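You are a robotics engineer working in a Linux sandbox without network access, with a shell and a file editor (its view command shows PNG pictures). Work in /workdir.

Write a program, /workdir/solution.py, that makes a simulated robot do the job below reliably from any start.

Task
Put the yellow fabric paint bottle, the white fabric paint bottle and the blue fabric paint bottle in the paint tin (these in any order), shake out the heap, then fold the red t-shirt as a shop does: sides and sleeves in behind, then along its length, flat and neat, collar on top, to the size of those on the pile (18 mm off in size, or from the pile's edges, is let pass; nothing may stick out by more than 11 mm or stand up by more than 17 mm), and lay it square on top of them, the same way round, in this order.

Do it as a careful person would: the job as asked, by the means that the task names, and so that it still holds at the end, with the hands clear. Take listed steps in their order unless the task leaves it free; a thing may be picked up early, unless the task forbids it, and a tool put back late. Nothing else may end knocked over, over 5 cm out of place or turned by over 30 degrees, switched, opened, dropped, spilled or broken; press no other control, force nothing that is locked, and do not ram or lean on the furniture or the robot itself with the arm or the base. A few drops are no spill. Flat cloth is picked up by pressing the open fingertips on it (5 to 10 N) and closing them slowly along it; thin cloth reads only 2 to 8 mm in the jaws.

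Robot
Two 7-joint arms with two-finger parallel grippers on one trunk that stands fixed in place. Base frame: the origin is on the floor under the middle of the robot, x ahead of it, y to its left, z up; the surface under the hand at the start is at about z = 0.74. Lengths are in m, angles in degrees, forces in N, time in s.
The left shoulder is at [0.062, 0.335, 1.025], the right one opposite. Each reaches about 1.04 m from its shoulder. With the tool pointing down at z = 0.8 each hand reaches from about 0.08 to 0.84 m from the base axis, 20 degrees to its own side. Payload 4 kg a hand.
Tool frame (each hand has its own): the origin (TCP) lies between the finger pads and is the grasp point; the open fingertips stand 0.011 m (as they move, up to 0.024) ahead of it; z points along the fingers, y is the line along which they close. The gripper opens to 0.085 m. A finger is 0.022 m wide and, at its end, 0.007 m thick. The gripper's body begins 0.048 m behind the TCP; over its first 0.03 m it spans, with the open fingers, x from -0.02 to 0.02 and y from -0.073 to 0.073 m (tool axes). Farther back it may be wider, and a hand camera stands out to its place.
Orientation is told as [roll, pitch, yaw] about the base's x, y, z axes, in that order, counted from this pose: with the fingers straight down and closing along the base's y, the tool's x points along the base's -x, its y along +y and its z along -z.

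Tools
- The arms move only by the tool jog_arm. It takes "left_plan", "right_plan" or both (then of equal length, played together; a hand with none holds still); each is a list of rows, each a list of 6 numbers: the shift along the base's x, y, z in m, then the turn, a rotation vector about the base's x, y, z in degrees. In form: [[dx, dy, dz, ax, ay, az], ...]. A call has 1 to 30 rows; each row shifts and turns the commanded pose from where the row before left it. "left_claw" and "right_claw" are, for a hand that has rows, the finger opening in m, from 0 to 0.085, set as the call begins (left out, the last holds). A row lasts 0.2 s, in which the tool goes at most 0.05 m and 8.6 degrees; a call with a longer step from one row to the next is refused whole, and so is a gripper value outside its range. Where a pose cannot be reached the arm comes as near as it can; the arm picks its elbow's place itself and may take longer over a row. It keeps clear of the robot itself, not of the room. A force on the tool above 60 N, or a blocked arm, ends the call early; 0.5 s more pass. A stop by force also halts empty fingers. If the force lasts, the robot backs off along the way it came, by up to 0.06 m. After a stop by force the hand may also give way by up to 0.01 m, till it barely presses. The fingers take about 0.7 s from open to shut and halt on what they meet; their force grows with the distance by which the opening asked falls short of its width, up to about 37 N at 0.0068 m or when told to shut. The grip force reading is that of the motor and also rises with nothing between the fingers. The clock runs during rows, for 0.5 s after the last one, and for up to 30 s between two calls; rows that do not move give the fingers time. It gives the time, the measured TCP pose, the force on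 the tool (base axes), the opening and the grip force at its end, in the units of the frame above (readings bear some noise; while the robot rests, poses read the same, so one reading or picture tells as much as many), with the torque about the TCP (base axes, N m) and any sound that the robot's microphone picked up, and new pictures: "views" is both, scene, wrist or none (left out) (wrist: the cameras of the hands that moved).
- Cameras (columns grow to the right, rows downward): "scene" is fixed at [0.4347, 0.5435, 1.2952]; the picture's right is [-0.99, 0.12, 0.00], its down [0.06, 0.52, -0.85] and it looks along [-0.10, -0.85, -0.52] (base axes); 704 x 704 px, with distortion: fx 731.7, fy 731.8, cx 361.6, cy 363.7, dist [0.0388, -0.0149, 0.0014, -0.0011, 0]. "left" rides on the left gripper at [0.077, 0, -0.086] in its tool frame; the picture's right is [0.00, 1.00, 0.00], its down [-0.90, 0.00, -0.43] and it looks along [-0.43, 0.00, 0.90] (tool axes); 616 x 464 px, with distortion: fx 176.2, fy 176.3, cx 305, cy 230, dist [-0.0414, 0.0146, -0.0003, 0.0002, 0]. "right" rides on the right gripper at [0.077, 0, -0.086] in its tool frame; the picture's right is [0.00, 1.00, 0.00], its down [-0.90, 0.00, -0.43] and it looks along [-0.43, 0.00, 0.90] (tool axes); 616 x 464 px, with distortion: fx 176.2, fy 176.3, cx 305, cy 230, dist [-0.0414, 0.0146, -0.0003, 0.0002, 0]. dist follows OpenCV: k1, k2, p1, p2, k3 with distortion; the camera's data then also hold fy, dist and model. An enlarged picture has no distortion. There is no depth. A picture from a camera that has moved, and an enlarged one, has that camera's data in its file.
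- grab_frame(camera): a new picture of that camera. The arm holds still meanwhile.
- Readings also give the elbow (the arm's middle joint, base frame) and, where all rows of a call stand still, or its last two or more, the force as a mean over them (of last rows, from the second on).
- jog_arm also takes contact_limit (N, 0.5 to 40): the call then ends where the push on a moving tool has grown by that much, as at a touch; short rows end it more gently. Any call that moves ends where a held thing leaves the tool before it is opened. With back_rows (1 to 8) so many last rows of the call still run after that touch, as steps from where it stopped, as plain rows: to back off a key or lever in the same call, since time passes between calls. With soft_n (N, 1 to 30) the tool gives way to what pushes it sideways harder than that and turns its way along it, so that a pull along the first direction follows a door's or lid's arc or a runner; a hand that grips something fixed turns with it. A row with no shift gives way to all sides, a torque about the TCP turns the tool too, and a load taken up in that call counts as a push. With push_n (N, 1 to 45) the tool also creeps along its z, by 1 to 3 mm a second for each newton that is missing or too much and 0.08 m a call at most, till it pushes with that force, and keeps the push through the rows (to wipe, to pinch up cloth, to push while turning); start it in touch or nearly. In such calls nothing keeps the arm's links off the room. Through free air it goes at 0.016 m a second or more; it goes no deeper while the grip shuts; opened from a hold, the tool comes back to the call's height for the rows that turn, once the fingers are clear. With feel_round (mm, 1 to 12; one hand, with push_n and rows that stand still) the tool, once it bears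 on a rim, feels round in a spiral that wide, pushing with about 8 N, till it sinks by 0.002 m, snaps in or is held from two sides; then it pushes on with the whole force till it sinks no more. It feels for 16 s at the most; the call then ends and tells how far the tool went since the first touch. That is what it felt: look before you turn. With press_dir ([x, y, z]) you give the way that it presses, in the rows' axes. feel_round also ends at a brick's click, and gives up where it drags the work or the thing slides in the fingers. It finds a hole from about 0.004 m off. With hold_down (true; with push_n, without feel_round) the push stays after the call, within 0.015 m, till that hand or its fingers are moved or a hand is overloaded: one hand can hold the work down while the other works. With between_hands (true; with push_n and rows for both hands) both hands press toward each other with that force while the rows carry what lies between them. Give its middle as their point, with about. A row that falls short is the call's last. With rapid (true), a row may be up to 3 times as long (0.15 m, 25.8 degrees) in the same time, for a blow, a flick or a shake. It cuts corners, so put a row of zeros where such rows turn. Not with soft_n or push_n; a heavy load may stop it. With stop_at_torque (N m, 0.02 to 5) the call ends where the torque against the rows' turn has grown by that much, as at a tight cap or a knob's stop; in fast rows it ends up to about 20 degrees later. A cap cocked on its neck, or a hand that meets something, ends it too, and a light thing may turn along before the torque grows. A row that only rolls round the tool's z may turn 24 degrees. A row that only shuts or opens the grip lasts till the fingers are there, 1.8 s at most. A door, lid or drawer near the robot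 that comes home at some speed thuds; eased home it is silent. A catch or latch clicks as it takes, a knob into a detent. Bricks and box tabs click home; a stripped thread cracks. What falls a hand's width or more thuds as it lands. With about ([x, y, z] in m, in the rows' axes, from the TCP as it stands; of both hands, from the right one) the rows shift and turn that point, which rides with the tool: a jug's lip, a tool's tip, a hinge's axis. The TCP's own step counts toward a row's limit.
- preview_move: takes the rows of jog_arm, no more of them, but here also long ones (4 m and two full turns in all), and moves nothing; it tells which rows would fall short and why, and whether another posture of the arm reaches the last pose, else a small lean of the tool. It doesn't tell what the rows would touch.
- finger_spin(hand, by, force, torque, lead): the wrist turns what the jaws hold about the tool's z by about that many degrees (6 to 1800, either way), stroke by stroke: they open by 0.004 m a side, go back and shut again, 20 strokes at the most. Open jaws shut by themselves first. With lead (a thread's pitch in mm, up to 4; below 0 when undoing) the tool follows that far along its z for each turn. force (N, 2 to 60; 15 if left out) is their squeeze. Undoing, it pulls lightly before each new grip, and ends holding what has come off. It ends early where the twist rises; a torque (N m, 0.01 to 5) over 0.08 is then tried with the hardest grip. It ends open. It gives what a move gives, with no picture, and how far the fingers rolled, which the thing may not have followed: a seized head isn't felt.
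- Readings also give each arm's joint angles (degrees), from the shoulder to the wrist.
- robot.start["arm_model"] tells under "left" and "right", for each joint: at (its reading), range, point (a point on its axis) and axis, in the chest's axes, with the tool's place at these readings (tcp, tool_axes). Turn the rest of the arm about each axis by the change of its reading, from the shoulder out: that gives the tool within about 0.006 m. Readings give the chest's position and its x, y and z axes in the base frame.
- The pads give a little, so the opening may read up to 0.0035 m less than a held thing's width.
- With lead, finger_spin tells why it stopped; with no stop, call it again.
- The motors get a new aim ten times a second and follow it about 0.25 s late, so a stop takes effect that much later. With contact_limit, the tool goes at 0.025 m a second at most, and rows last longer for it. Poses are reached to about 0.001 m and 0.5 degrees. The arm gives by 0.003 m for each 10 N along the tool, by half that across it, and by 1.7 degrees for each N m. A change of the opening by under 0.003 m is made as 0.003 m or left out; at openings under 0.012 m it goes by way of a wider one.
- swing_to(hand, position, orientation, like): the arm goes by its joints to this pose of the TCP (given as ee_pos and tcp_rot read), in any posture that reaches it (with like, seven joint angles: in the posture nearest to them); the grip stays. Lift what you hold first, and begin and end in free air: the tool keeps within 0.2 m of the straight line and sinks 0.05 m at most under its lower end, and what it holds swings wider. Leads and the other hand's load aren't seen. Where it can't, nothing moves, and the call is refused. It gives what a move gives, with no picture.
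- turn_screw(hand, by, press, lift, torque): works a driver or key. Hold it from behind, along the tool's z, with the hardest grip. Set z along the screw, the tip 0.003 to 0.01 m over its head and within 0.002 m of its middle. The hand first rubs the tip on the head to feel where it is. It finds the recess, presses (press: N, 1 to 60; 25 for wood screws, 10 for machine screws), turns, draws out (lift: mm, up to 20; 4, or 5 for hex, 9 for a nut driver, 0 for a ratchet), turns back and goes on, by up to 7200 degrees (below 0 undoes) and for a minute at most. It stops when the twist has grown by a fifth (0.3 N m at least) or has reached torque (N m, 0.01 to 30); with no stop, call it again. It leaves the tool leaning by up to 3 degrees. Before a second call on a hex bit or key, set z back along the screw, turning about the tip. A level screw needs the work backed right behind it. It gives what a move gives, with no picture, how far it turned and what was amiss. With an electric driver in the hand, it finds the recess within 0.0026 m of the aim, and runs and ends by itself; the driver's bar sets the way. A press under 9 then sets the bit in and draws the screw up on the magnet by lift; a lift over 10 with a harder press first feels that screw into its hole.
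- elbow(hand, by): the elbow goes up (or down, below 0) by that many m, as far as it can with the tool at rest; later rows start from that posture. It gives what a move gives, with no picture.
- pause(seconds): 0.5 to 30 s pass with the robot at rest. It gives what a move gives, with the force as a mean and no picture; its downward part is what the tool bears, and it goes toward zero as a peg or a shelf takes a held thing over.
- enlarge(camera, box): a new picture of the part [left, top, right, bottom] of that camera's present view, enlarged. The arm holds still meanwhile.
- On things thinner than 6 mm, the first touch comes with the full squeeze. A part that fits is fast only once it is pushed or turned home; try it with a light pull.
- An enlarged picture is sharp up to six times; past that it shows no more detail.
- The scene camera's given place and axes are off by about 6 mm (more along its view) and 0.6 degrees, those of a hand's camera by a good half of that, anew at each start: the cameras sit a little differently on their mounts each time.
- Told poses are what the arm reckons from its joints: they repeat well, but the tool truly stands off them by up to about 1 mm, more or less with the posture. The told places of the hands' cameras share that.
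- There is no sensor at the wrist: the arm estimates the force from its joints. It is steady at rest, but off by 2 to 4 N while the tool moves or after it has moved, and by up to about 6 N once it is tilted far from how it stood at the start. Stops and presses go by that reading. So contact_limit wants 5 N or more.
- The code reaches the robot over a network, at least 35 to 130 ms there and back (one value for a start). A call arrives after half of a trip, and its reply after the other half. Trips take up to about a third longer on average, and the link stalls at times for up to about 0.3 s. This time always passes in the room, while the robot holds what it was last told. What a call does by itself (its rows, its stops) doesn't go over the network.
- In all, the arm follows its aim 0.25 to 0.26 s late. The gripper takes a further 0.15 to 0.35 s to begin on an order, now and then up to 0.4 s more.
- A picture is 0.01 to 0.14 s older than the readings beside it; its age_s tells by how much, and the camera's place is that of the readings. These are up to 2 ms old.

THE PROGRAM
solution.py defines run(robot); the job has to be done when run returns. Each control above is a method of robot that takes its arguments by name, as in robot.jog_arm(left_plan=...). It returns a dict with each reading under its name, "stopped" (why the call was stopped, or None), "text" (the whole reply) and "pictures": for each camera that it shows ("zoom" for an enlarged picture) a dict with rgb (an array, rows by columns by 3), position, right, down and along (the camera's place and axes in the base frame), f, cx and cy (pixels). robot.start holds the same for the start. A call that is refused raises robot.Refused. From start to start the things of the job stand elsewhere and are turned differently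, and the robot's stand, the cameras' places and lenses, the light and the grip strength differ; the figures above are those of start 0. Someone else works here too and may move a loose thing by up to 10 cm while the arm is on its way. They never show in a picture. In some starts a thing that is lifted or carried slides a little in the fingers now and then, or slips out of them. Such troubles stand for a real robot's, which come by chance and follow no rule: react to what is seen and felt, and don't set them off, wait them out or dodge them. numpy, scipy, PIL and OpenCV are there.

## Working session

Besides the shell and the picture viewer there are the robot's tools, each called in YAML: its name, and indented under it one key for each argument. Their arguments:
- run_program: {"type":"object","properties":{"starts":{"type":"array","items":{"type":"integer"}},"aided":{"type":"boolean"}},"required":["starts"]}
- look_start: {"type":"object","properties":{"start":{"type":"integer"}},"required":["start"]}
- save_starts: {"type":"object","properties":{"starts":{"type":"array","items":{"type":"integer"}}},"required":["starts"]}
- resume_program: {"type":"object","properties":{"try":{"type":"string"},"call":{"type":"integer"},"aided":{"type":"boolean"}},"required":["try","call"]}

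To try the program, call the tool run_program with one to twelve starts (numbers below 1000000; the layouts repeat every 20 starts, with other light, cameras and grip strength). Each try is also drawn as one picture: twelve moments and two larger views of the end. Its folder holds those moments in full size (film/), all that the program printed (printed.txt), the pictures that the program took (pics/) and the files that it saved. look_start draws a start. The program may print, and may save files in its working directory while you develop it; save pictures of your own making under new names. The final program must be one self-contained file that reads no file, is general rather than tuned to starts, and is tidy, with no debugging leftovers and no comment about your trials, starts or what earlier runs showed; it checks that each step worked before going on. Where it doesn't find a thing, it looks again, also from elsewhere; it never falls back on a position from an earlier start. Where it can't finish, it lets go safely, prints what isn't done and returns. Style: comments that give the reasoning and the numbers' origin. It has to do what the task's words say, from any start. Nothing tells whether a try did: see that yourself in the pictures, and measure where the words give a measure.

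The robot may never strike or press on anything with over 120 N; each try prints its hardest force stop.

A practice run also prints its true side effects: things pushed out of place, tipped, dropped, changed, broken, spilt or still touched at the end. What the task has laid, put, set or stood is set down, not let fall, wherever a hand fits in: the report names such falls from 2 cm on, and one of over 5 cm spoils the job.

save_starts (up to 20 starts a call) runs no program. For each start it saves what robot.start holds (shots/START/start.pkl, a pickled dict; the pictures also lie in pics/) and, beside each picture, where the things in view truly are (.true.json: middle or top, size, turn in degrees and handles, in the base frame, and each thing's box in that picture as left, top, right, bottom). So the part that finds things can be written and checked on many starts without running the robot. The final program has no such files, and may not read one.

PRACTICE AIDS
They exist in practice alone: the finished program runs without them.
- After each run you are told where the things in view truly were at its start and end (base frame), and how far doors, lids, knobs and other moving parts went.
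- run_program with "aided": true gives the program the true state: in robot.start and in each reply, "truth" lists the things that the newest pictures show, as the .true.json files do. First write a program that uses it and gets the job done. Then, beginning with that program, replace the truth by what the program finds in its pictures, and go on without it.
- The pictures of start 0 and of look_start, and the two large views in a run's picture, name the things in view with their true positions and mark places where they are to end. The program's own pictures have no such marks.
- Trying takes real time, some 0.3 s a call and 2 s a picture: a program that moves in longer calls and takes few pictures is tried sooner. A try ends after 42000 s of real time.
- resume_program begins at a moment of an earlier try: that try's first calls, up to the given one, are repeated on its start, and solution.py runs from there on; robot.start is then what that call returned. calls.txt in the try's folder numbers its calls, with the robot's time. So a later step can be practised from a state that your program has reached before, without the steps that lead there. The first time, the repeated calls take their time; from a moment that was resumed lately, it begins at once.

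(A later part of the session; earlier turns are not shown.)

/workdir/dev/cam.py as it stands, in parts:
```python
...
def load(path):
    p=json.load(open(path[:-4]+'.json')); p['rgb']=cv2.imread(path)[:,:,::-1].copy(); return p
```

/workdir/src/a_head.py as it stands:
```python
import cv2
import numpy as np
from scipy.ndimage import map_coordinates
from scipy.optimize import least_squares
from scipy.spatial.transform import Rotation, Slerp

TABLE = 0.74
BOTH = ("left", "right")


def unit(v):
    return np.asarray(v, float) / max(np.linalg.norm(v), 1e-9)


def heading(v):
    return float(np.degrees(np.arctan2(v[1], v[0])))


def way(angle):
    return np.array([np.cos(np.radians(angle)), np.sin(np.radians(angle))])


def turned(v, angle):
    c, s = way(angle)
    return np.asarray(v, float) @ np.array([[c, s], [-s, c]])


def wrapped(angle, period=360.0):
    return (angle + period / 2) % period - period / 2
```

run_program:
  starts: [0,1,5,6,7,2]
  aided: true

```text
start 0: the program ran to its end; ended at 259 s after 137 calls; force stops 0; side effects: tee tray was pushed out of place; picture: runs/008_start0/film.png
truly, at the start (base frame, m): fabric paint bottle middle [0.499, 0.059, 0.784], turned -86.0 degrees; paint tin top [0.387, 0.006, 0.744], turned -86.0 degrees; fabric paint bottle middle [0.511, -0.03, 0.784], turned -86.0 degrees; fabric paint bottle middle [0.587, 0.021, 0.784], turned -86.0 degrees; red t-shirt middle [0.485, -0.362, 0.777], its own corners (two of the hem, then the upper outer ends) [[0.497, -0.43, 0.742], [0.468, -0.385, 0.742], [0.475, -0.252, 0.741], [0.548, -0.376, 0.745]], the middle of its top edge [0.492, -0.328, 0.798], 16% lying open; mixing board middle [0.542, 0.017, 0.742], turned -86.0 degrees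; paint tin middle [0.387, 0.006, 0.757], turned -86.0 degrees
truly, at the end (base frame, m): fabric paint bottle middle [0.385, 0.045, 0.783], turned -78.0 degrees; paint tin top [0.387, 0.006, 0.744], turned -86.0 degrees; fabric paint bottle middle [0.387, 0.006, 0.783], turned -86.0 degrees; fabric paint bottle middle [0.39, -0.035, 0.783], turned -86.0 degrees; red t-shirt middle [0.617, -0.387, 0.756], its own corners (two of the hem, then the upper outer ends) [[0.665, -0.342, 0.794], [0.643, -0.486, 0.77], [0.651, -0.423, 0.776], [0.655, -0.378, 0.764]], the middle of its top edge [0.674, -0.417, 0.742], 25% lying open; mixing board middle [0.542, 0.017, 0.742], turned -86.0 degrees; paint tin middle [0.387, 0.006, 0.757], turned -86.0 degrees

start 1: the program ran to its end; ended at 353 s after 176 calls; force stops 0; side effects: tee tray was pushed out of place; picture: runs/008_start1/film.png
truly, at the start (base frame, m): fabric paint bottle middle [0.494, 0.068, 0.784], turned -86.0 degrees; paint tin top [0.34, -0.029, 0.744], turned -57.0 degrees; fabric paint bottle middle [0.506, -0.022, 0.784], turned -86.0 degrees; fabric paint bottle middle [0.582, 0.029, 0.784], turned -86.0 degrees; red t-shirt middle [0.485, -0.362, 0.777], its own corners (two of the hem, then the upper outer ends) [[0.497, -0.43, 0.742], [0.468, -0.385, 0.742], [0.475, -0.252, 0.741], [0.548, -0.376, 0.745]], the middle of its top edge [0.492, -0.328, 0.798], 16% lying open; folded green t-shirt middle [0.44, -0.696, 0.777], turned -69.0 degrees; folded blue t-shirt middle [0.446, -0.69, 0.756], turned -70.0 degrees; shirt tray middle [0.443, -0.695, 0.747], turned -70.0 degrees
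truly, at the end (base frame, m): fabric paint bottle middle [0.319, 0.004, 0.783], turned -85.0 degrees; fabric paint bottle middle [0.34, -0.029, 0.783], turned -85.0 degrees; fabric paint bottle middle [0.361, -0.062, 0.783], turned -85.0 degrees; red t-shirt middle [0.373, -0.35, 0.797], its own corners (two of the hem, then the upper outer ends) [[0.306, -0.213, 0.757], [0.295, -0.473, 0.757], [0.308, -0.399, 0.792], [0.319, -0.351, 0.792]], the middle of its top edge [0.241, -0.358, 0.771], 34% lying open; mixing board middle [0.537, 0.026, 0.742], turned -86.0 degrees; paint tin middle [0.34, -0.029, 0.757], turned -57.0 degrees; folded green t-shirt middle [0.373, -0.352, 0.777], turned 91.0 degrees; folded blue t-shirt middle [0.366, -0.354, 0.756], turned 90.0 degrees

start 5: the program ran to its end; ended at 344 s after 147 calls; force stops 0; side effects: tee tray was pushed out of place; picture: runs/008_start5/film.png
truly, at the start (base frame, m): fabric paint bottle middle [0.493, 0.029, 0.784], turned -87.0 degrees; paint tin top [0.344, 0.018, 0.744], turned -112.0 degrees; fabric paint bottle middle [0.503, -0.06, 0.784], turned -87.0 degrees; fabric paint bottle middle [0.581, -0.011, 0.784], turned -87.0 degrees; red t-shirt middle [0.485, -0.362, 0.777], its own corners (two of the hem, then the upper outer ends) [[0.497, -0.43, 0.742], [0.468, -0.385, 0.742], [0.475, -0.252, 0.741], [0.548, -0.376, 0.745]], the middle of its top edge [0.492, -0.328, 0.798], 16% lying open; paint tin middle [0.344, 0.018, 0.757], turned -112.0 degrees; mixing board middle [0.536, -0.013, 0.742], turned -87.0 degrees
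truly, at the end (base frame, m): fabric paint bottle middle [0.36, 0.055, 0.783], turned -86.0 degrees; paint tin top [0.344, 0.018, 0.744], turned -112.0 degrees; fabric paint bottle middle [0.343, 0.017, 0.783], turned -85.0 degrees; fabric paint bottle middle [0.329, -0.018, 0.783], turned -86.0 degrees; red t-shirt middle [0.664, -0.42, 0.758], its own corners (two of the hem, then the upper outer ends) [[0.588, -0.475, 0.751], [0.678, -0.634, 0.747], [0.677, -0.631, 0.783], [0.685, -0.124, 0.759]], the middle of its top edge [0.608, -0.374, 0.754], 26% lying open; mixing board middle [0.536, -0.013, 0.742], turned -87.0 degrees; paint tin middle [0.344, 0.018, 0.757], turned -112.0 degrees

start 6: the program ran to its end; ended at 260 s after 127 calls; force stops 0; side effects: tee tray was pushed out of place; picture: runs/008_start6/film.png
truly, at the start (base frame, m): fabric paint bottle middle [0.495, 0.042, 0.784], turned -87.0 degrees; paint tin top [0.365, -0.006, 0.744], turned -87.0 degrees; fabric paint bottle middle [0.504, -0.047, 0.784], turned -87.0 degrees; fabric paint bottle middle [0.582, 0.002, 0.784], turned -87.0 degrees; red t-shirt middle [0.485, -0.362, 0.777], its own corners (two of the hem, then the upper outer ends) [[0.497, -0.43, 0.742], [0.467, -0.385, 0.742], [0.475, -0.252, 0.741], [0.548, -0.376, 0.745]], the middle of its top edge [0.492, -0.328, 0.798], 16% lying open; paint tin middle [0.365, -0.006, 0.757], turned -87.0 degrees; mixing board middle [0.537, -0.001, 0.742], turned -87.0 degrees; folded green t-shirt middle [0.432, -0.684, 0.777], turned -93.0 degrees; folded blue t-shirt middle [0.438, -0.685, 0.756], turned -94.0 degrees; shirt tray middle [0.436, -0.684, 0.747], turned -93.0 degrees
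truly, at the end (base frame, m): fabric paint bottle middle [0.362, 0.035, 0.783], turned -80.0 degrees; paint tin top [0.365, -0.006, 0.744], turned -87.0 degrees; fabric paint bottle middle [0.364, -0.007, 0.783], turned -87.0 degrees; fabric paint bottle middle [0.366, -0.046, 0.783], turned -82.0 degrees; red t-shirt middle [0.339, -0.341, 0.797], its own corners (two of the hem, then the upper outer ends) [[0.275, -0.217, 0.754], [0.335, -0.416, 0.793], [0.25, -0.398, 0.788], [0.277, -0.245, 0.79]], the middle of its top edge [0.228, -0.326, 0.759], 35% lying open; mixing board middle [0.537, -0.001, 0.742], turned -87.0 degrees; paint tin middle [0.365, -0.006, 0.757], turned -87.0 degrees; folded green t-shirt middle [0.364, -0.345, 0.777], turned 90.0 degrees; folded blue t-shirt middle [0.358, -0.347, 0.756], turned 89.0 degrees

start 7: the program ran to its end; ended at 237 s after 114 calls; force stops 0; side effects: tee tray was pushed out of place; picture: runs/008_start7/film.png
truly, at the start (base frame, m): fabric paint bottle middle [0.496, 0.028, 0.784], turned -84.0 degrees; paint tin top [0.37, -0.046, 0.744], turned -76.0 degrees; fabric paint bottle middle [0.51, -0.061, 0.784], turned -84.0 degrees; fabric paint bottle middle [0.585, -0.008, 0.784], turned -84.0 degrees; red t-shirt middle [0.484, -0.34, 0.775], its own corners (two of the hem, then the upper outer ends) [[0.404, -0.335, 0.742], [0.479, -0.317, 0.741], [0.501, -0.438, 0.741], [0.423, -0.267, 0.743]], the middle of its top edge [0.575, -0.393, 0.741], 17% lying open; mixing board middle [0.54, -0.013, 0.742], turned -84.0 degrees; folded green t-shirt middle [0.437, -0.669, 0.777], turned -96.0 degrees; folded blue t-shirt middle [0.443, -0.673, 0.756], turned -97.0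 degrees; shirt tray middle [0.441, -0.67, 0.747], turned -96.0 degrees; paint tin middle [0.37, -0.046, 0.757], turned -76.0 degrees
truly, at the end (base frame, m): fabric paint bottle middle [0.36, -0.006, 0.783], turned -84.0 degrees; paint tin top [0.37, -0.046, 0.744], turned -76.0 degrees; fabric paint bottle middle [0.37, -0.046, 0.783], turned -84.0 degrees; fabric paint bottle middle [0.519, -0.033, 0.76], turned -64.0 degrees; red t-shirt middle [0.559, -0.336, 0.748], its own corners (two of the hem, then the upper outer ends) [[0.312, -0.477, 0.754], [0.348, -0.137, 0.743], [0.688, -0.128, 0.757], [0.675, -0.605, 0.747]], the middle of its top edge [0.663, -0.358, 0.742], 74% lying open; mixing board middle [0.54, -0.013, 0.742], turned -84.0 degrees; paint tin middle [0.37, -0.046, 0.757], turned -76.0 degrees

start 2: the program ran to its end; ended at 216 s after 100 calls; force stops 0; side effects: tee tray was pushed out of place; picture: runs/008_start2/film.png
truly, at the start (base frame, m): fabric paint bottle middle [0.5, 0.06, 0.784], turned -90.0 degrees; paint tin top [0.346, 0.017, 0.744], turned -108.0 degrees; fabric paint bottle middle [0.505, -0.03, 0.784], turned -90.0 degrees; fabric paint bottle middle [0.585, 0.015, 0.784], turned -90.0 degrees; red t-shirt middle [0.465, -0.338, 0.777], its own corners (two of the hem, then the upper outer ends) [[0.453, -0.27, 0.742], [0.483, -0.314, 0.742], [0.475, -0.447, 0.741], [0.402, -0.324, 0.745]], the middle of its top edge [0.458, -0.372, 0.798], 16% lying open; mixing board middle [0.54, 0.015, 0.742], turned -90.0 degrees; paint tin middle [0.346, 0.017, 0.757], turned -108.0 degrees
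truly, at the end (base frame, m): fabric paint bottle middle [0.359, 0.055, 0.783], turned -90.0 degrees; paint tin top [0.346, 0.017, 0.744], turned -108.0 degrees; fabric paint bottle middle [0.347, 0.017, 0.783], turned -90.0 degrees; fabric paint bottle middle [0.334, -0.022, 0.783], turned -90.0 degrees; red t-shirt middle [0.56, -0.346, 0.746], its own corners (two of the hem, then the upper outer ends) [[0.343, -0.53, 0.763], [0.338, -0.221, 0.748], [0.682, -0.132, 0.751], [0.703, -0.516, 0.745]], the middle of its top edge [0.776, -0.328, 0.743], 85% lying open; mixing board middle [0.54, 0.015, 0.742], turned -90.0 degrees; paint tin middle [0.346, 0.017, 0.757], turned -108.0 degrees
```

```bash
cd /workdir; cat > dev/st.py <<'E'
"""st.py run starts : survey pictures (wide zooms from the right camera)"""
import sys,glob,json
for s in sys.argv[2:]:
    for f in sorted(glob.glob(f'runs/{sys.argv[1]}_start{s}/pics/*_zoom.json')):
        j=json.load(open(f))
        if j['f']<350 and j['position'][2]>1.2: print(f[:-4]+'png')
E
for s in 0 1 5 6 7 2; do echo == $s; grep -E '^([A-Z]|tail|reset)' runs/008_start$s/log.txt | sed 's/np.int64//g' | cut -c1-230; tail -3 runs/008_start$s/log.txt | grep -o 'real=[0-9]*'; python3 dev/st.py 008 $s | wc -l; done
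```

```text
== 0
STATE area 0.028 fit 0.12 [ 0.165 -0.179] -4.9 hem 0.0/0.0 cuff 0.0/0.5 sh 0.0/0.7 neck 0.0/0.0 False [(0), (0)]
OP heap [ 0.47572293 -0.35528115] [ 0.46  -0.236] 0.12031293826598087
tail [ 0.65  -0.166] [ 0.64763874 -0.18842408] 0.45306173497355073
SLIPPED
reset [32.9, 20.7, 54.2, 64.7, -18.4, 97.5, 15.4] [0.1, 16.9, 0.5, 63.1, -0.2, 95.2, 0.4]
STATE area 0.041 fit 0.18 [ 0.945 -0.323] 153.9 hem 0.0/0.0 cuff 1.0/0.0 sh 0.2/0.0 neck 0.6/0.6 False [(0), (0)]
OP heap [ 0.58026525 -0.26321018] [ 0.542 -0.102] 0.16568932465984912
tail [ 0.66 -0.17] [ 0.65622703 -0.19208649] 0.4517269375869254
reset [34.9, 21.9, 58.7, 64.2, -20.3, 98.6, 16.7] [0.2, 17.0, 0.5, 62.8, -0.1, 95.4, 0.0]
STATE area 0.122 fit 0.53 [ 0.374 -0.372] 0.6 hem 1.0/0.7 cuff 0.0/0.1 sh 0.0/0.0 neck 0.0/0.0 True [(737), (0)]
OP hem
STATE area 0.171 fit 0.58 [ 0.328 -0.369] 0.4 hem 0.5/0.6 cuff 0.0/0.0 sh 1.0/1.0 neck 1.0/1.0 True [(724), (970)]
OP cuffs
STATE area 0.173 fit 0.72 [ 0.3   -0.366] -0.4 hem 0.5/1.0 cuff 0.3/0.0 sh 1.0/0.9 neck 0.8/0.8 True [(815), (936)]
OP cuffs
STATE area 0.154 fit 0.56 [ 0.31 -0.34] -7.8 hem 1.0/1.0 cuff 0.6/0.0 sh 0.0/0.1 neck 0.0/0.0 True [(719), (810)]
SIDE area 0.117 fit 0.31 [ 0.302 -0.349] -7.6 hem 1.0/0.0 cuff 0.3/0.0 sh 0.0/0.0 neck 0.0/0.0 edges [[0.174, 0.174, 0.173, 0.243, 0.164], [-0.086, -0.091, -0.1, -0.098, -0.109]]
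reset [-31.2, 24.0, -54.1, 62.1, 20.4, 97.5, -15.9] [-0.3, 16.6, -0.2, 63.5, 0.1, 94.8, 0.1]
SIDE area 0.083 fit 0.10 [ 0.299 -0.336] -5.6 hem 0.0/0.0 cuff 0.0/0.0 sh 0.0/0.0 neck 0.0/0.0 edges [[0.101, 0.096, 0.088, 0.079, 0.073], [-0.1, -0.102, -0.115, -0.118, -0.133]]
STRIP [ 0.50643019 -0.37070567] -10.619651794433594 [0.43872957 0.20492886]
PACKET [ 0.61347449 -0.39031523] -10.573516845703125 [0.2303413  0.21671011]
9
== 1
STATE area 0.028 fit 0.12 [ 0.167 -0.177] -4.6 hem 0.0/0.0 cuff 0.0/0.5 sh 0.0/0.7 neck 0.0/0.0 False [(0), (0)]
OP heap [ 0.47822766 -0.35214214] [ 0.462 -0.234] 0.11925142588907277
tail [ 0.638 -0.166] [ 0.63622751 -0.18853968] 0.449911939279022
SLIPPED
reset [31.8, 20.4, 52.1, 64.2, -17.6, 97.7, 14.7] [0.2, 16.7, 0.8, 63.3, -0.5, 95.0, 0.5]
STATE area 0.043 fit 0.20 [ 0.8   -0.906] 118.9 hem 0.0/0.0 cuff 0.3/0.0 sh 1.0/0.0 neck 0.6/0.6 False [(0), (0)]
OP heap [ 0.5367441  -0.64869445] [ 0.622 -0.508] 0.16450987237080775
tail [ 0.59 -0.32] [ 0.58459674 -0.34042424] 0.29836632489784365
STATE area 0.052 fit 0.16 [ 0.922 -0.823] 120.4 hem 0.0/0.0 cuff 0.2/0.0 sh 0.9/0.0 neck 0.6/0.6 False [(0), (0)]
OP heap [ 0.67906117 -0.56671693] [ 0.616 -0.73 ] 0.17503733980471445
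tail [ 0.686 -0.152] [ 0.68270282 -0.17252928] 0.47685260131347224
STATE area 0.140 fit 0.56 [ 0.329 -0.366] 0.3 hem 0.9/0.6 cuff 0.9/0.1 sh 0.0/0.0 neck 0.0/0.0 True [(842), (0)]
OP hem
STATE area 0.167 fit 0.69 [ 0.32  -0.365] -0.5 hem 0.5/1.0 cuff 0.0/0.0 sh 1.0/1.0 neck 1.0/1.0 True [(794), (913)]
OP cuffs
STATE area 0.170 fit 0.73 [ 0.298 -0.35 ] -3.7 hem 1.0/0.9 cuff 0.0/0.0 sh 1.0/0.6 neck 1.0/1.0 True [(837), (874)]
HALF area 0.135 fit 0.46 [ 0.302 -0.356] -4.1 hem 0.9/0.0 cuff 0.0/0.0 sh 1.0/0.1 neck 1.0/1.0 edges [[0.172, 0.174, 0.175, 0.243, 0.207], [-0.152, -0.132, -0.103, -0.094, -0.1]]
reset [38.0, 23.2, 65.1, 64.8, -23.3, 99.1, 19.4] [0.1, 16.9, 0.6, 62.9, -0.3, 95.4, 0.4]
SIDE area 0.131 fit 0.40 [ 0.301 -0.361] -3.7 hem 0.7/0.0 cuff 0.1/0.0 sh 1.0/0.1 neck 1.0/1.0 edges [[0.172, 0.174, 0.174, 0.239, 0.209], [-0.087, -0.093, -0.099, -0.096, -0.098]]
HALF area 0.100 fit 0.23 [ 0.299 -0.373] -2.1 hem 0.1/0.0 cuff 0.0/0.0 sh 0.1/0.0 neck 1.0/1.0 edges [[0.145, 0.134, 0.123, 0.113, 0.112], [-0.073, -0.082, -0.093, -0.093, -0.096]]
reset [-32.7, 24.5, -57.5, 62.3, 22.5, 97.9, -17.1] [-0.1, 16.7, 0.1, 63.2, 0.0, 95.0, 0.2]
SIDE area 0.094 fit 0.20 [ 0.3   -0.381] -1.1 hem 0.1/0.0 cuff 0.0/0.0 sh 0.1/0.1 neck 1.0/1.0 edges [[0.119, 0.123, 0.125, 0.115, 0.115], [-0.057, -0.073, -0.087, -0.091, -0.097]]
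STRIP [ 0.53440632 -0.36680265] -4.351081848144531 [0.48613834 0.21171414]
PACKET [ 0.65121264 -0.37804911] -9.1888427734375 [0.24594985 0.21171839]
LAID [ 0.37756235 -0.34538598] -0.7742156982421875 [0.24481549 0.25389574]
13
== 5
STATE area 0.028 fit 0.12 [ 0.17  -0.177] -4.5 hem 0.0/0.0 cuff 0.0/0.5 sh 0.0/0.7 neck 0.0/0.0 False [(0), (0)]
OP heap [ 0.4820997  -0.35262031] [ 0.464 -0.236] 0.11801650953958451
tail [ 0.66  -0.154] [ 0.6554957  -0.17668195] 0.46750340948899954
SLIPPED
STATE area 0.042 fit 0.18 [ 0.678 -0.385] -149.1 hem 0.0/0.0 cuff 0.0/0.9 sh 0.0/0.9 neck 0.0/0.0 False [(0), (0)]
OP heap [ 0.30134454 -0.52102503] [ 0.274 -0.728] 0.20877346785799247
tail [ 0.612 -0.31 ] [ 0.60352778 -0.33129444] 0.31029206811569576
SLIPPED
STATE area 0.046 fit 0.19 [ 0.209 -0.486] -54.7 hem 0.0/0.0 cuff 0.7/0.0 sh 1.0/0.0 neck 0.5/0.5 False [(0), (0)]
OP heap [ 0.48830957 -0.71727513] [ 0.392 -0.884] 0.19254276014407926
tail [ 0.68  -0.274] [ 0.67332993 -0.2905    ] 0.3650744430722692
STATE area 0.068 fit 0.19 [ 0.932 -0.347] -143.9 hem 0.0/0.0 cuff 0.0/1.0 sh 0.0/1.0 neck 0.0/0.0 False [(0), (0)]
OP heap [ 0.61960603 -0.4434142 ] [ 0.698 -0.636] 0.2079300497762937
tail [ 0.604 -0.248] [ 0.60678395 -0.26950617] 0.369775481817639
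STATE area 0.059 fit 0.22 [ 1.037 -0.433] 172.7 hem 0.0/0.0 cuff 0.5/0.0 sh 0.8/1.0 neck 0.5/0.5 False [(0), (0)]
OP heap [ 0.6617223  -0.40586885] [ 0.692 -0.118] 0.2894567521686478
tail [ 0.66  -0.186] [ 0.65428906 -0.20842969] 0.43477684952082807
STATE area 0.047 fit 0.18 [ 1.057 -0.39 ] -173.3 hem 0.0/0.0 cuff 0.0/0.6 sh 0.5/0.9 neck 0.1/0.1 False [(0), (0)]
OP heap [ 0.66506647 -0.40334997] [ 0.712 -0.122] 0.285237724057605
tail [ 0.576 -0.19 ] [ 0.57781061 -0.21202273] 0.4203471854039103
STATE area 0.048 fit 0.21 [ 1.062 -0.416] 173.7 hem 0.0/0.0 cuff 0.5/0.0 sh 0.5/0.5 neck 1.0/1.0 False [(0), (0)]
OP heap [ 0.666548  -0.3946258] [ 0.692 -0.108] 0.28775363368125323
tail [ 0.628 -0.184] [ 0.62183898 -0.20723729] 0.43064630242192486
real=8563
real=8569
7
== 6
STATE area 0.028 fit 0.12 [ 0.163 -0.186] -4.6 hem 0.0/0.0 cuff 0.0/0.5 sh 0.0/0.7 neck 0.0/0.0 False [(0), (0)]
OP heap [ 0.47434513 -0.3603355 ] [ 0.458 -0.242] 0.11945900878899228
tail [ 0.648 -0.162] [ 0.64398072 -0.18363373] 0.4573705482239841
SLIPPED
reset [33.8, 21.0, 55.9, 64.5, -19.1, 98.0, 16.1] [0.1, 16.7, 0.3, 63.4, 0.0, 94.9, 0.1]
STATE area 0.041 fit 0.17 [ 0.129 -0.596] -31.9 hem 0.0/0.0 cuff 0.8/0.0 sh 0.5/0.0 neck 0.5/0.5 False [(0), (0)]
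OP heap [ 0.49533346 -0.69206842] [ 0.55  -0.544] 0.15783753220655666
tail [ 0.614 -0.468] [ 0.60174372 -0.48604523] 0.17427078465200016
STATE area 0.120 fit 0.43 [ 0.378 -0.409] 2.3 hem 0.8/0.7 cuff 0.0/0.0 sh 0.0/0.0 neck 0.0/0.0 True [(248), (0)]
OP hem
STATE area 0.164 fit 0.74 [ 0.317 -0.364] 2.7 hem 0.9/0.9 cuff 0.0/0.0 sh 0.9/1.0 neck 1.0/1.0 True [(820), (914)]
SIDE area 0.129 fit 0.47 [ 0.308 -0.367] 2.2 hem 0.9/0.0 cuff 0.0/0.0 sh 0.9/0.1 neck 1.0/1.0 edges [[0.174, 0.172, 0.172, 0.209, 0.194], [-0.089, -0.092, -0.104, -0.106, -0.109]]
reset [-27.9, 22.1, -46.8, 62.2, 17.1, 96.9, -13.2] [-0.1, 16.6, 0.1, 63.4, -0.1, 94.8, 0.3]
SIDE area 0.099 fit 0.23 [ 0.306 -0.365] 3.3 hem 0.0/0.0 cuff 0.0/0.0 sh 0.1/0.2 neck 0.7/0.7 edges [[0.107, 0.108, 0.105, 0.109, 0.11], [-0.092, -0.095, -0.109, -0.112, -0.119]]
STRIP [ 0.54  -0.345] 0.0 [0.484 0.23 ]
PACKET [ 0.64930856 -0.34261074] 0.6902788281440735 [0.25622237 0.22889905]
LAID [ 0.348 -0.35 ] 0.0 [0.252 0.256]
9
== 7
STATE area 0.028 fit 0.14 [ 0.179 -0.546] 56.7 hem 0.0/0.0 cuff 0.0/0.6 sh 0.0/0.7 neck 0.0/0.0 False [(0), (0)]
OP heap [ 0.48089983 -0.34157625] [ 0.382 -0.266] 0.12447066517741485
tail [ 0.508 -0.398] [ 0.516      -0.41765661] 0.22665652060314298
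tail [ 0.686 -0.24 ] [ 0.67742931 -0.26034447] 0.3945973435917373
tail [ 0.658 -0.146] [ 0.66227733 -0.167648  ] 0.47556111066284323
reset [32.6, 20.6, 54.0, 64.6, -18.5, 97.7, 15.4] [-0.2, 17.0, 0.0, 62.8, 0.0, 95.3, 0.1]
STATE area 0.121 fit 0.57 [ 0.385 -0.611] 55.8 hem 0.0/0.4 cuff 0.3/1.0 sh 1.0/1.0 neck 1.0/1.0 True [(749), (819)]
OP right cuff
tail [ 0.806 -0.228] [ 0.7916792  -0.24373935] 0.45609874935028566
STATE area 0.140 fit 0.52 [ 0.766 -0.286] -157.3 hem 1.0/0.9 cuff 0.1/0.3 sh 0.0/0.0 neck 0.0/0.0 True [(811), (77)]
OP hem
STATE area 0.176 fit 0.65 [ 0.333 -0.356] 2.3 hem 0.6/0.5 cuff 0.0/1.0 sh 0.7/1.0 neck 1.0/1.0 False [(0), (0)]
OP cuffs
STATE area 0.137 fit 0.51 [ 0.333 -0.304] -6.4 hem 1.0/1.0 cuff 0.0/0.1 sh 0.0/0.0 neck 0.0/0.0 False [(0), (0)]
5
== 2
STATE area 0.031 fit 0.16 [ 0.673 -0.628] 100.8 hem 0.0/0.0 cuff 0.8/0.0 sh 0.7/0.0 neck 0.0/0.0 False [(0), (0)]
OP heap [ 0.46723349 -0.33815092] [ 0.344 -0.34 ] 0.12324736429362512
tail [ 0.726 -0.342] [ 0.70905913 -0.35601542] 0.3254581938286409
tail [ 0.66  -0.254] [ 0.65543958 -0.27164623] 0.3774033056476842
tail [ 0.566 -0.164] [ 0.55716402 -0.18460317] 0.44651456692066693
reset [30.7, 20.1, 50.1, 64.2, -17.0, 97.6, 13.8] [-0.3, 16.8, 0.0, 63.3, -0.2, 94.9, 0.5]
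STATE area 0.101 fit 0.31 [ 0.257 -0.323] -20.7 hem 0.1/0.0 cuff 0.9/0.0 sh 1.0/0.0 neck 0.5/0.5 False [(0), (0)]
OP heap [ 0.55194832 -0.3777385 ] [ 0.486 -0.654] 0.28402393882756066
tail [ 0.702 -0.202] [ 0.6887551  -0.21907143] 0.43414642131301573
STATE area 0.127 fit 0.50 [ 0.749 -0.315] -162.7 hem 1.0/0.7 cuff 0.0/0.1 sh 0.0/0.0 neck 0.0/0.0 True [(313), (0)]
OP hem
STATE area 0.159 fit 0.64 [ 0.325 -0.354] 3.6 hem 0.9/1.0 cuff 0.0/0.0 sh 0.0/1.0 neck 0.8/0.8 False [(0), (0)]
4
```

```bash
cd /workdir && ls && ls runs | tail -20 && cat mk.sh && wc -l src/*.py dev/*.py
```

```text
dev
mk.sh
pics
runs
shots
solution.py
src
start0
v
005_start7
005_start9
006_start0
006_start1
006_start2
006_start3
006_start4
006_start5
007_start0
007_start1
007_start2
007_start3
007_start4
007_start5
008_start0
008_start1
008_start2
008_start5
008_start6
008_start7
#!/bin/bash
cd /workdir; cat src/a_head.py src/b_view.py src/c_shape.py src/d_move.py dev/dbg.py "$@" > solution.py
   31 src/a_head.py
   72 src/b_view.py
   83 src/c_shape.py
  153 src/d_move.py
   45 dev/base0.py
   99 dev/base1.py
   29 dev/cam.py
    8 dev/crop.py
   25 dev/dbg.py
   13 dev/fit.py
   45 dev/kin.py
    8 dev/m.py
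   76 dev/mock.py
   18 dev/mont.py
  114 dev/old_c_shape.py
    6 dev/st.py
   15 dev/tab.py
    7 dev/tv.py
   58 dev/w1.py
   43 dev/w2.py
  149 dev/w3.py
  192 dev/w4.py
 1289 total
```

```bash
cd /workdir && cat src/a_head.py src/b_view.py src/c_shape.py src/d_move.py
```

```text
import cv2
import numpy as np
from scipy.ndimage import map_coordinates
from scipy.optimize import least_squares
from scipy.spatial.transform import Rotation, Slerp

TABLE = 0.74
BOTH = ("left", "right")


def unit(v):
    return np.asarray(v, float) / max(np.linalg.norm(v), 1e-9)


def heading(v):
    return float(np.degrees(np.arctan2(v[1], v[0])))


def way(angle):
    return np.array([np.cos(np.radians(angle)), np.sin(np.radians(angle))])


def turned(v, angle):
    c, s = way(angle)
    return np.asarray(v, float) @ np.array([[c, s], [-s, c]])


def wrapped(angle, period=360.0):
    return (angle + period / 2) % period - period / 2


# ---------------------------------------------------------------- pictures

CELL = 0.002
ORIGIN = np.array([0.16, -1.02])
GRID = ORIGIN + CELL * np.stack(np.meshgrid(np.arange(440), np.arange(640), indexing="ij"), -1)


def project(picture, points):
    """Pixels of base-frame points; far outside the picture for points behind the lens."""
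    rel = np.asarray(points, float) - picture["position"]
    depth = rel @ picture["along"]
    x, y = (rel @ picture[k] / np.maximum(depth, 1e-3) for k in ("right", "down"))
    r2 = x * x + y * y
    if picture.get("dist") is not None and len(picture["dist"]):
        k1, k2, p1, p2, k3 = picture["dist"]
        gain = 1 + k1 * r2 + k2 * r2 ** 2 + k3 * r2 ** 3
        x, y = (x * gain + 2 * p1 * x * y + p2 * (r2 + 2 * x * x),
                y * gain + p1 * (r2 + 2 * y * y) + 2 * p2 * x * y)
    pixels = np.stack([picture["cx"] + picture["f"] * x,
                       picture["cy"] + (picture.get("fy") or picture["f"]) * y], -1)
    pixels[(depth < 1e-3) | (r2 > 6)] = -1e4
    return pixels


def top_view(picture, height):
    """The picture redrawn on GRID as if all in it lay at that height; black where unseen."""
    pixels = project(picture, np.dstack([GRID, np.full(GRID.shape[:2], height)]))
    return cv2.remap(np.ascontiguousarray(picture["rgb"]), pixels.astype(np.float32), None,
                     cv2.INTER_LINEAR)


def channels(rgb):
    return np.moveaxis(cv2.GaussianBlur(rgb.astype(np.float32), (3, 3), 0), -1, 0)


def is_red(rgb):
    """Red cloth has green about as low as blue; in wood, green lies midway to red."""
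    r, g, b = channels(rgb)
    return (r > 1.45 * g + 4) & (g - b < 0.22 * (r - b)) & (r > 1.3 * b)


def opened(mask, cells):
    return cv2.morphologyEx(mask.astype(np.uint8), cv2.MORPH_OPEN, np.ones((cells, cells))) > 0


def closed(mask, cells):
    return cv2.morphologyEx(mask.astype(np.uint8), cv2.MORPH_CLOSE, np.ones((cells, cells))) > 0


def largest_patch(mask):
    """The largest connected patch of a mask with its holes filled, and its outline in metres."""
    outlines = cv2.findContours(mask.astype(np.uint8), cv2.RETR_EXTERNAL, cv2.CHAIN_APPROX_NONE)[0]
    patch = np.zeros(mask.shape, np.uint8)
    if not outlines:
        return patch > 0, np.zeros((0, 2))
    outline = max(outlines, key=cv2.contourArea)
    cv2.drawContours(patch, [outline], -1, 1, -1)
    return patch > 0, ORIGIN + CELL * outline[:, 0, ::-1]


def sample(field, points, origin=ORIGIN):
    cells = (np.asarray(points) - origin) / CELL
    return map_coordinates(field, np.moveaxis(cells, -1, 0).reshape(2, -1), order=1,
                           mode="nearest").reshape(cells.shape[:-1])


def signed_distance(mask):
    """Metres to the mask's edge, negative inside."""
    inside, outside = (cv2.distanceTransform(m.astype(np.uint8), cv2.DIST_L2, 5) for m in (mask, ~mask))
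    return CELL * np.where(mask, 0.5 - inside, outside - 0.5)


# ---------------------------------------------------------------- the shirt's shape

# The shirt's pattern as it lies flat: (up from the hem, sideways from the middle).
HALF_PATTERN = [(0, 0), (0, 0.172), (0.272, 0.175), (0.26, 0.215), (0.35, 0.275), (0.425, 0.155),
                (0.465, 0.066), (0.472, 0.056), (0.459, 0.03), (0.455, 0)]
PATTERN = np.array(HALF_PATTERN + [(v, -u) for v, u in HALF_PATTERN[-2:0:-1]])
HEM, CUFF, SHOULDER, NECK = PATTERN[1], PATTERN[4], PATTERN[5], PATTERN[9]


def pattern_edge():
    """Points every 6 mm round the pattern, and the outward normals there."""
    points, normals = [], []
    for a, b in zip(PATTERN, np.roll(PATTERN, -1, 0)):
        count = max(1, round(np.linalg.norm(b - a) / 0.006))
        points += [a + (b - a) * (k + 0.5) / count for k in range(count)]
        normals += [turned(unit(b - a), 90)] * count
    return np.array(points), np.array(normals)


EDGE, OUTWARDS = pattern_edge()
# Any crease looks like the straight hem or side, so those count half as much as the top edge.
EDGE_WEIGHT = np.where(EDGE[:, 0] > 0.25, 1.0, 0.5)


class Lie:
    """The pattern laid on the table: the hem's middle, and the heading from there to the collar."""

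    def __init__(self, hem, axis):
        self.hem, self.axis = np.array(hem, float), wrapped(axis)

    def place(self, spot):
        return self.hem + turned(spot, self.axis)

    def spot(self, place):
        return turned(np.asarray(place) - self.hem, -self.axis)


class Shirt:
    """What a top view shows of the red shirt, and the lie of the pattern that its outline fits best."""

    def __init__(self, view):
        self.view = view
        self.mask, self.outline = largest_patch(closed(opened(is_red(view), 2), 3))
        self.points, self.field = GRID[self.mask], signed_distance(self.mask)
        self.lie, self.fits = None, np.zeros(len(EDGE), bool)

    def fitting(self, lie, slack=0.008):
        """For each edge point of the pattern: is there cloth just inside it and none just outside?"""
        return ((sample(self.field, lie.place(EDGE - slack * OUTWARDS)) < 0)
                & (sample(self.field, lie.place(EDGE + slack * OUTWARDS)) > 0))

    def refined(self, lie):
        for slack in (0.014, 0.008):
            edge = EDGE[self.fitting(lie, slack)]
            if len(edge) > 10:
                x = least_squares(lambda x: sample(self.field, Lie(x[:2], x[2]).place(edge)), [*lie.hem, lie.axis],
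                                  x_scale=[0.01, 0.01, 2], diff_step=1e-4, loss="cauchy", f_scale=0.004, max_nfev=20).x
                lie = Lie(x[:2], x[2])
        return lie

    def guesses(self):
        """The best place of the pattern for each heading, by correlation on a 6 mm grid."""
        coarse = np.pad(cv2.GaussianBlur(self.mask.astype(np.float32), (0, 0), 2)[::3, ::3], 20)
        inner = np.array([(v, u) for v in np.arange(0.04, 0.43, 0.03) for u in np.arange(-0.135, 0.14, 0.03)])
        spots = np.r_[EDGE - 0.008 * OUTWARDS, EDGE + 0.008 * OUTWARDS, inner] - [0.24, 0]
        weights = np.r_[EDGE_WEIGHT, -EDGE_WEIGHT, np.full(len(inner), 0.15)]
        found = []
        for axis in range(-180, 180, 3):
            kernel = np.zeros((111, 111), np.float32)
            np.add.at(kernel, tuple(np.round(turned(spots, axis) / (3 * CELL) + 55).astype(int).T), weights)
            _, score, _, (column, row) = cv2.minMaxLoc(cv2.filter2D(coarse, -1, kernel, borderType=cv2.BORDER_CONSTANT))
            found.append((score, Lie(ORIGIN + 3 * CELL * (np.array([row, column]) - 20) - 0.24 * way(axis), axis)))
        return [lie for _, lie in sorted(found, key=lambda pair: -pair[0])[:12]]

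    def match(self, guesses=None):
        lies = [self.refined(lie) for lie in guesses or self.guesses()]
        self.lie = max(lies, key=lambda lie: EDGE_WEIGHT @ self.fitting(lie, 0.006))
        self.fits = self.fitting(self.lie)
        return self

    def shows(self, spot, radius=0.06):
        """The share of the pattern's edge round a spot that lies where it should."""
        return self.fits[np.linalg.norm(EDGE - spot, axis=1) < radius].mean()
# ---------------------------------------------------------------- moving the arms

FINGERTIP = 0.024                  # the shut fingertips stand this far ahead of the TCP
UPPER_ARM, FOREARM, HAND = 0.42, 0.314, 0.309 + FINGERTIP      # lengths from the arm model
READING_ZERO = np.diag([-1.0, 1.0, -1.0])     # the tool's axes at a reading of [0, 0, 0]
DOWN = np.diag([1.0, -1.0, -1.0])             # fingers down, camera towards +x
STILL = [0.0] * 6


def stop(xy, z, yaw, lean=(0.0, 0.0)):
    """A waypoint: the fingertips' place, the camera's heading, and the fingers' lean in degrees."""
    return np.array([xy[0], xy[1], z, yaw, lean[0], lean[1]], float)


def leaned(lean):
    return Rotation.from_rotvec([lean[1], -lean[0], 0], degrees=True).as_matrix()


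def spun(yaw):
    return Rotation.from_euler("z", yaw, degrees=True).as_matrix() @ DOWN


class Arms:
    """Both arms, moved along waypoints."""

    def __init__(self, robot):
        self.robot, self.state = robot, robot.start
        chest = np.array(robot.start["chest position"])
        self.shoulder = {hand: chest + robot.start["arm_model"][hand]["point"][1] for hand in BOTH}
        self.yaw = {hand: 0.0 for hand in BOTH}

    def bearing(self, hand, xy):
        return heading(np.asarray(xy[:2]) - self.shoulder[hand][:2])

    def reach(self, hand, xy):
        return np.linalg.norm(np.asarray(xy[:2]) - self.shoulder[hand][:2])

    def width(self, hand):
        return self.state[hand + "_width"]

    def measured(self, hand):
        axes = Rotation.from_euler("xyz", self.state[hand + "_tcp_rot"], degrees=True).as_matrix()
        return np.array(self.state[hand + "_ee_pos"]), axes @ READING_ZERO

    def here(self, hand, up=0.0):
        """The waypoint at which the hand stands, or one straight above it."""
        tcp, axes = self.measured(hand)
        fingers = axes[:, 2]
        lean = unit(fingers[:2]) * np.degrees(np.arccos(np.clip(-fingers[2], -1, 1)))
        yaw = heading((leaned(lean).T @ axes)[:, 0])
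        tip = tcp + FINGERTIP * fingers
        return stop(tip, tip[2] + up, self.yaw[hand] + wrapped(yaw - self.yaw[hand]), lean)

    def pose(self, hand, point):
        """TCP and axes for a waypoint, the fingers leaning outwards only as far as reach demands.

        That keeps the elbow bent by 35 degrees (wrist within 0.70 m) and the wrist 17 degrees
        short of its limit.
        """
        leans = point[4:] + np.arange(0, 90, 0.5)[:, None] * way(self.bearing(hand, point))
        size = np.maximum(np.linalg.norm(leans, axis=1), 1e-6)
        fingers = np.c_[leans * (np.sin(np.radians(size)) / size)[:, None], -np.cos(np.radians(size))]
        wrist = point[:3] - HAND * fingers - self.shoulder[hand]
        span, flat = np.linalg.norm(wrist, axis=1), np.linalg.norm(wrist[:, :2], axis=1)
        slope = np.arctan2(wrist[:, 2], flat) - np.arccos(
            np.clip((span ** 2 + FOREARM ** 2 - UPPER_ARM ** 2) / (2 * span * FOREARM), -1, 1))
        forearm = np.c_[wrist[:, :2] * (np.cos(slope) / flat)[:, None], np.sin(slope)]
        fits = (span < 0.70) & ((forearm * fingers).sum(1) > np.cos(np.radians(103)))
        k = fits.argmax() if fits.any() else span.argmin()
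        return point[:3] - FINGERTIP * fingers[k], leaned(leans[k]) @ spun(point[3])

    def jaws_across(self, hand, xy, across, later=()):
        """The camera heading that makes the jaws close along `across` with the least wrist roll.

        `later` lists (place, further turn) that the hand is to reach with the same grip.
        """
        def roll(yaw):
            return max(abs(yaw + turn - self.bearing(hand, place)) for place, turn in ((xy, 0), *later))
        return min((wrapped(across + 90, 180) + k for k in (-180, 0, 180)), key=roll)

    def level_lean(self, hand, xy, yaw, least=0):
        """A lean about the jaws' own line, so that both fingertips meet the table together."""
        outwards = way(yaw) * np.sign(way(yaw) @ way(self.bearing(hand, xy)))
        for size in range(least, 56, 2):
            point = stop(xy, TABLE + 0.01, yaw, size * outwards)
            if abs(self.pose(hand, point)[1][2, 1]) < 0.02:
                break
        return point[4:]

    def rows(self, paths, step):
        """Rows for the hands, in step with each other, each within a row's limits."""
        tracks = {}
        for hand, path in paths.items():
            tracks[hand] = [self.here(hand)] + list(path)
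        poses = {hand: [self.measured(hand)] for hand in paths}
        for leg in range(len(next(iter(paths.values())))):
            change = [track[leg + 1] - track[leg] for track in tracks.values()]
            count = max(int(max(np.linalg.norm(c[:3]) / 0.006, np.linalg.norm(c[3:]))) for c in change) + 1
            for (hand, track), c in zip(tracks.items(), change):
                poses[hand] += [self.pose(hand, track[leg] + c * (k + 1) / count) for k in range(count)]
        turn = 8.4 * max(1, step / 0.05)
        pace = 1e-6
        for track in poses.values():
            places, axes = np.array([p for p, _ in track]), Rotation.from_matrix([r for _, r in track])
            pace = np.maximum(pace, np.maximum(np.linalg.norm(np.diff(places, axis=0), axis=1) / step,
                                               np.degrees((axes[1:] * axes[:-1].inv()).magnitude()) / turn))
        clock = np.r_[0, np.cumsum(pace)]
        ticks = np.linspace(0, clock[-1], int(clock[-1]) + 2)
        plans = {}
        for hand, track in poses.items():
            places = np.array([np.interp(ticks, clock, c) for c in np.array([p for p, _ in track]).T]).T
            axes = Slerp(clock, Rotation.from_matrix([r for _, r in track]))(ticks)
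            plans[hand] = np.c_[np.diff(places, axis=0),
                                (axes[1:] * axes[:-1].inv()).as_rotvec(degrees=True)].tolist()
        return plans

    def jog(self, plans, claws=None, **options):
        options.update({hand + "_plan": plan for hand, plan in plans.items()})
        options.update({hand + "_claw": width for hand, width in (claws or {}).items()})
        self.state = self.robot.jog_arm(**options)
        return not self.state["stopped"]

    def move(self, paths, step=0.049, claws=None, rest=0, **options):
        """Follow a list of waypoints with each hand, `step` metres a row. False if stopped."""
        plans = {hand: plan + [STILL] * rest for hand, plan in self.rows(paths, step).items()}
        if step > 0.05:
            options["rapid"] = True
        for hand, path in paths.items():
            self.yaw[hand] = (self.here(hand)[3] + path[-1][3]) / 2     # within half a turn of any stop
        return all(self.jog({hand: plan[first:first + 30] for hand, plan in plans.items()}, claws, **options)
                   for first in range(0, len(next(iter(plans.values()))), 30))

    def grip(self, claws, **options):
        return self.jog({hand: [STILL] for hand in claws}, claws, **options)

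    def swing(self, hand, point, like):
        tcp, axes = self.pose(hand, point)
        reading = Rotation.from_matrix(axes @ READING_ZERO).as_euler("xyz", degrees=True)
        self.state = self.robot.swing_to(hand=hand, position=tcp.tolist(), orientation=reading.tolist(), like=like)
        self.yaw[hand] = point[3]

    def look(self, hand, low, high, height):
        """An enlarged picture of a rectangle of the table from where that hand's camera is now."""
        tcp, axes = self.measured(hand)
        camera = dict(self.robot.start["pictures"][hand], position=tcp + axes @ [0.077, 0, -0.086],
                      right=axes[:, 1], down=axes @ [-0.903, 0, -0.43], along=axes @ [-0.43, 0, 0.903])
        rows, columns = camera["rgb"].shape[:2]
        pixels = project(camera, [[x, y, height] for x in (low[0], high[0]) for y in (low[1], high[1])])
        first = np.clip(pixels.min(0), 0, [columns - 40, rows - 40])
        last = np.clip(pixels.max(0), first + 39, [columns - 1, rows - 1])
        return self.robot.enlarge(camera=hand, box=[int(n) for n in (*first, *last)])["pictures"]["zoom"]
```

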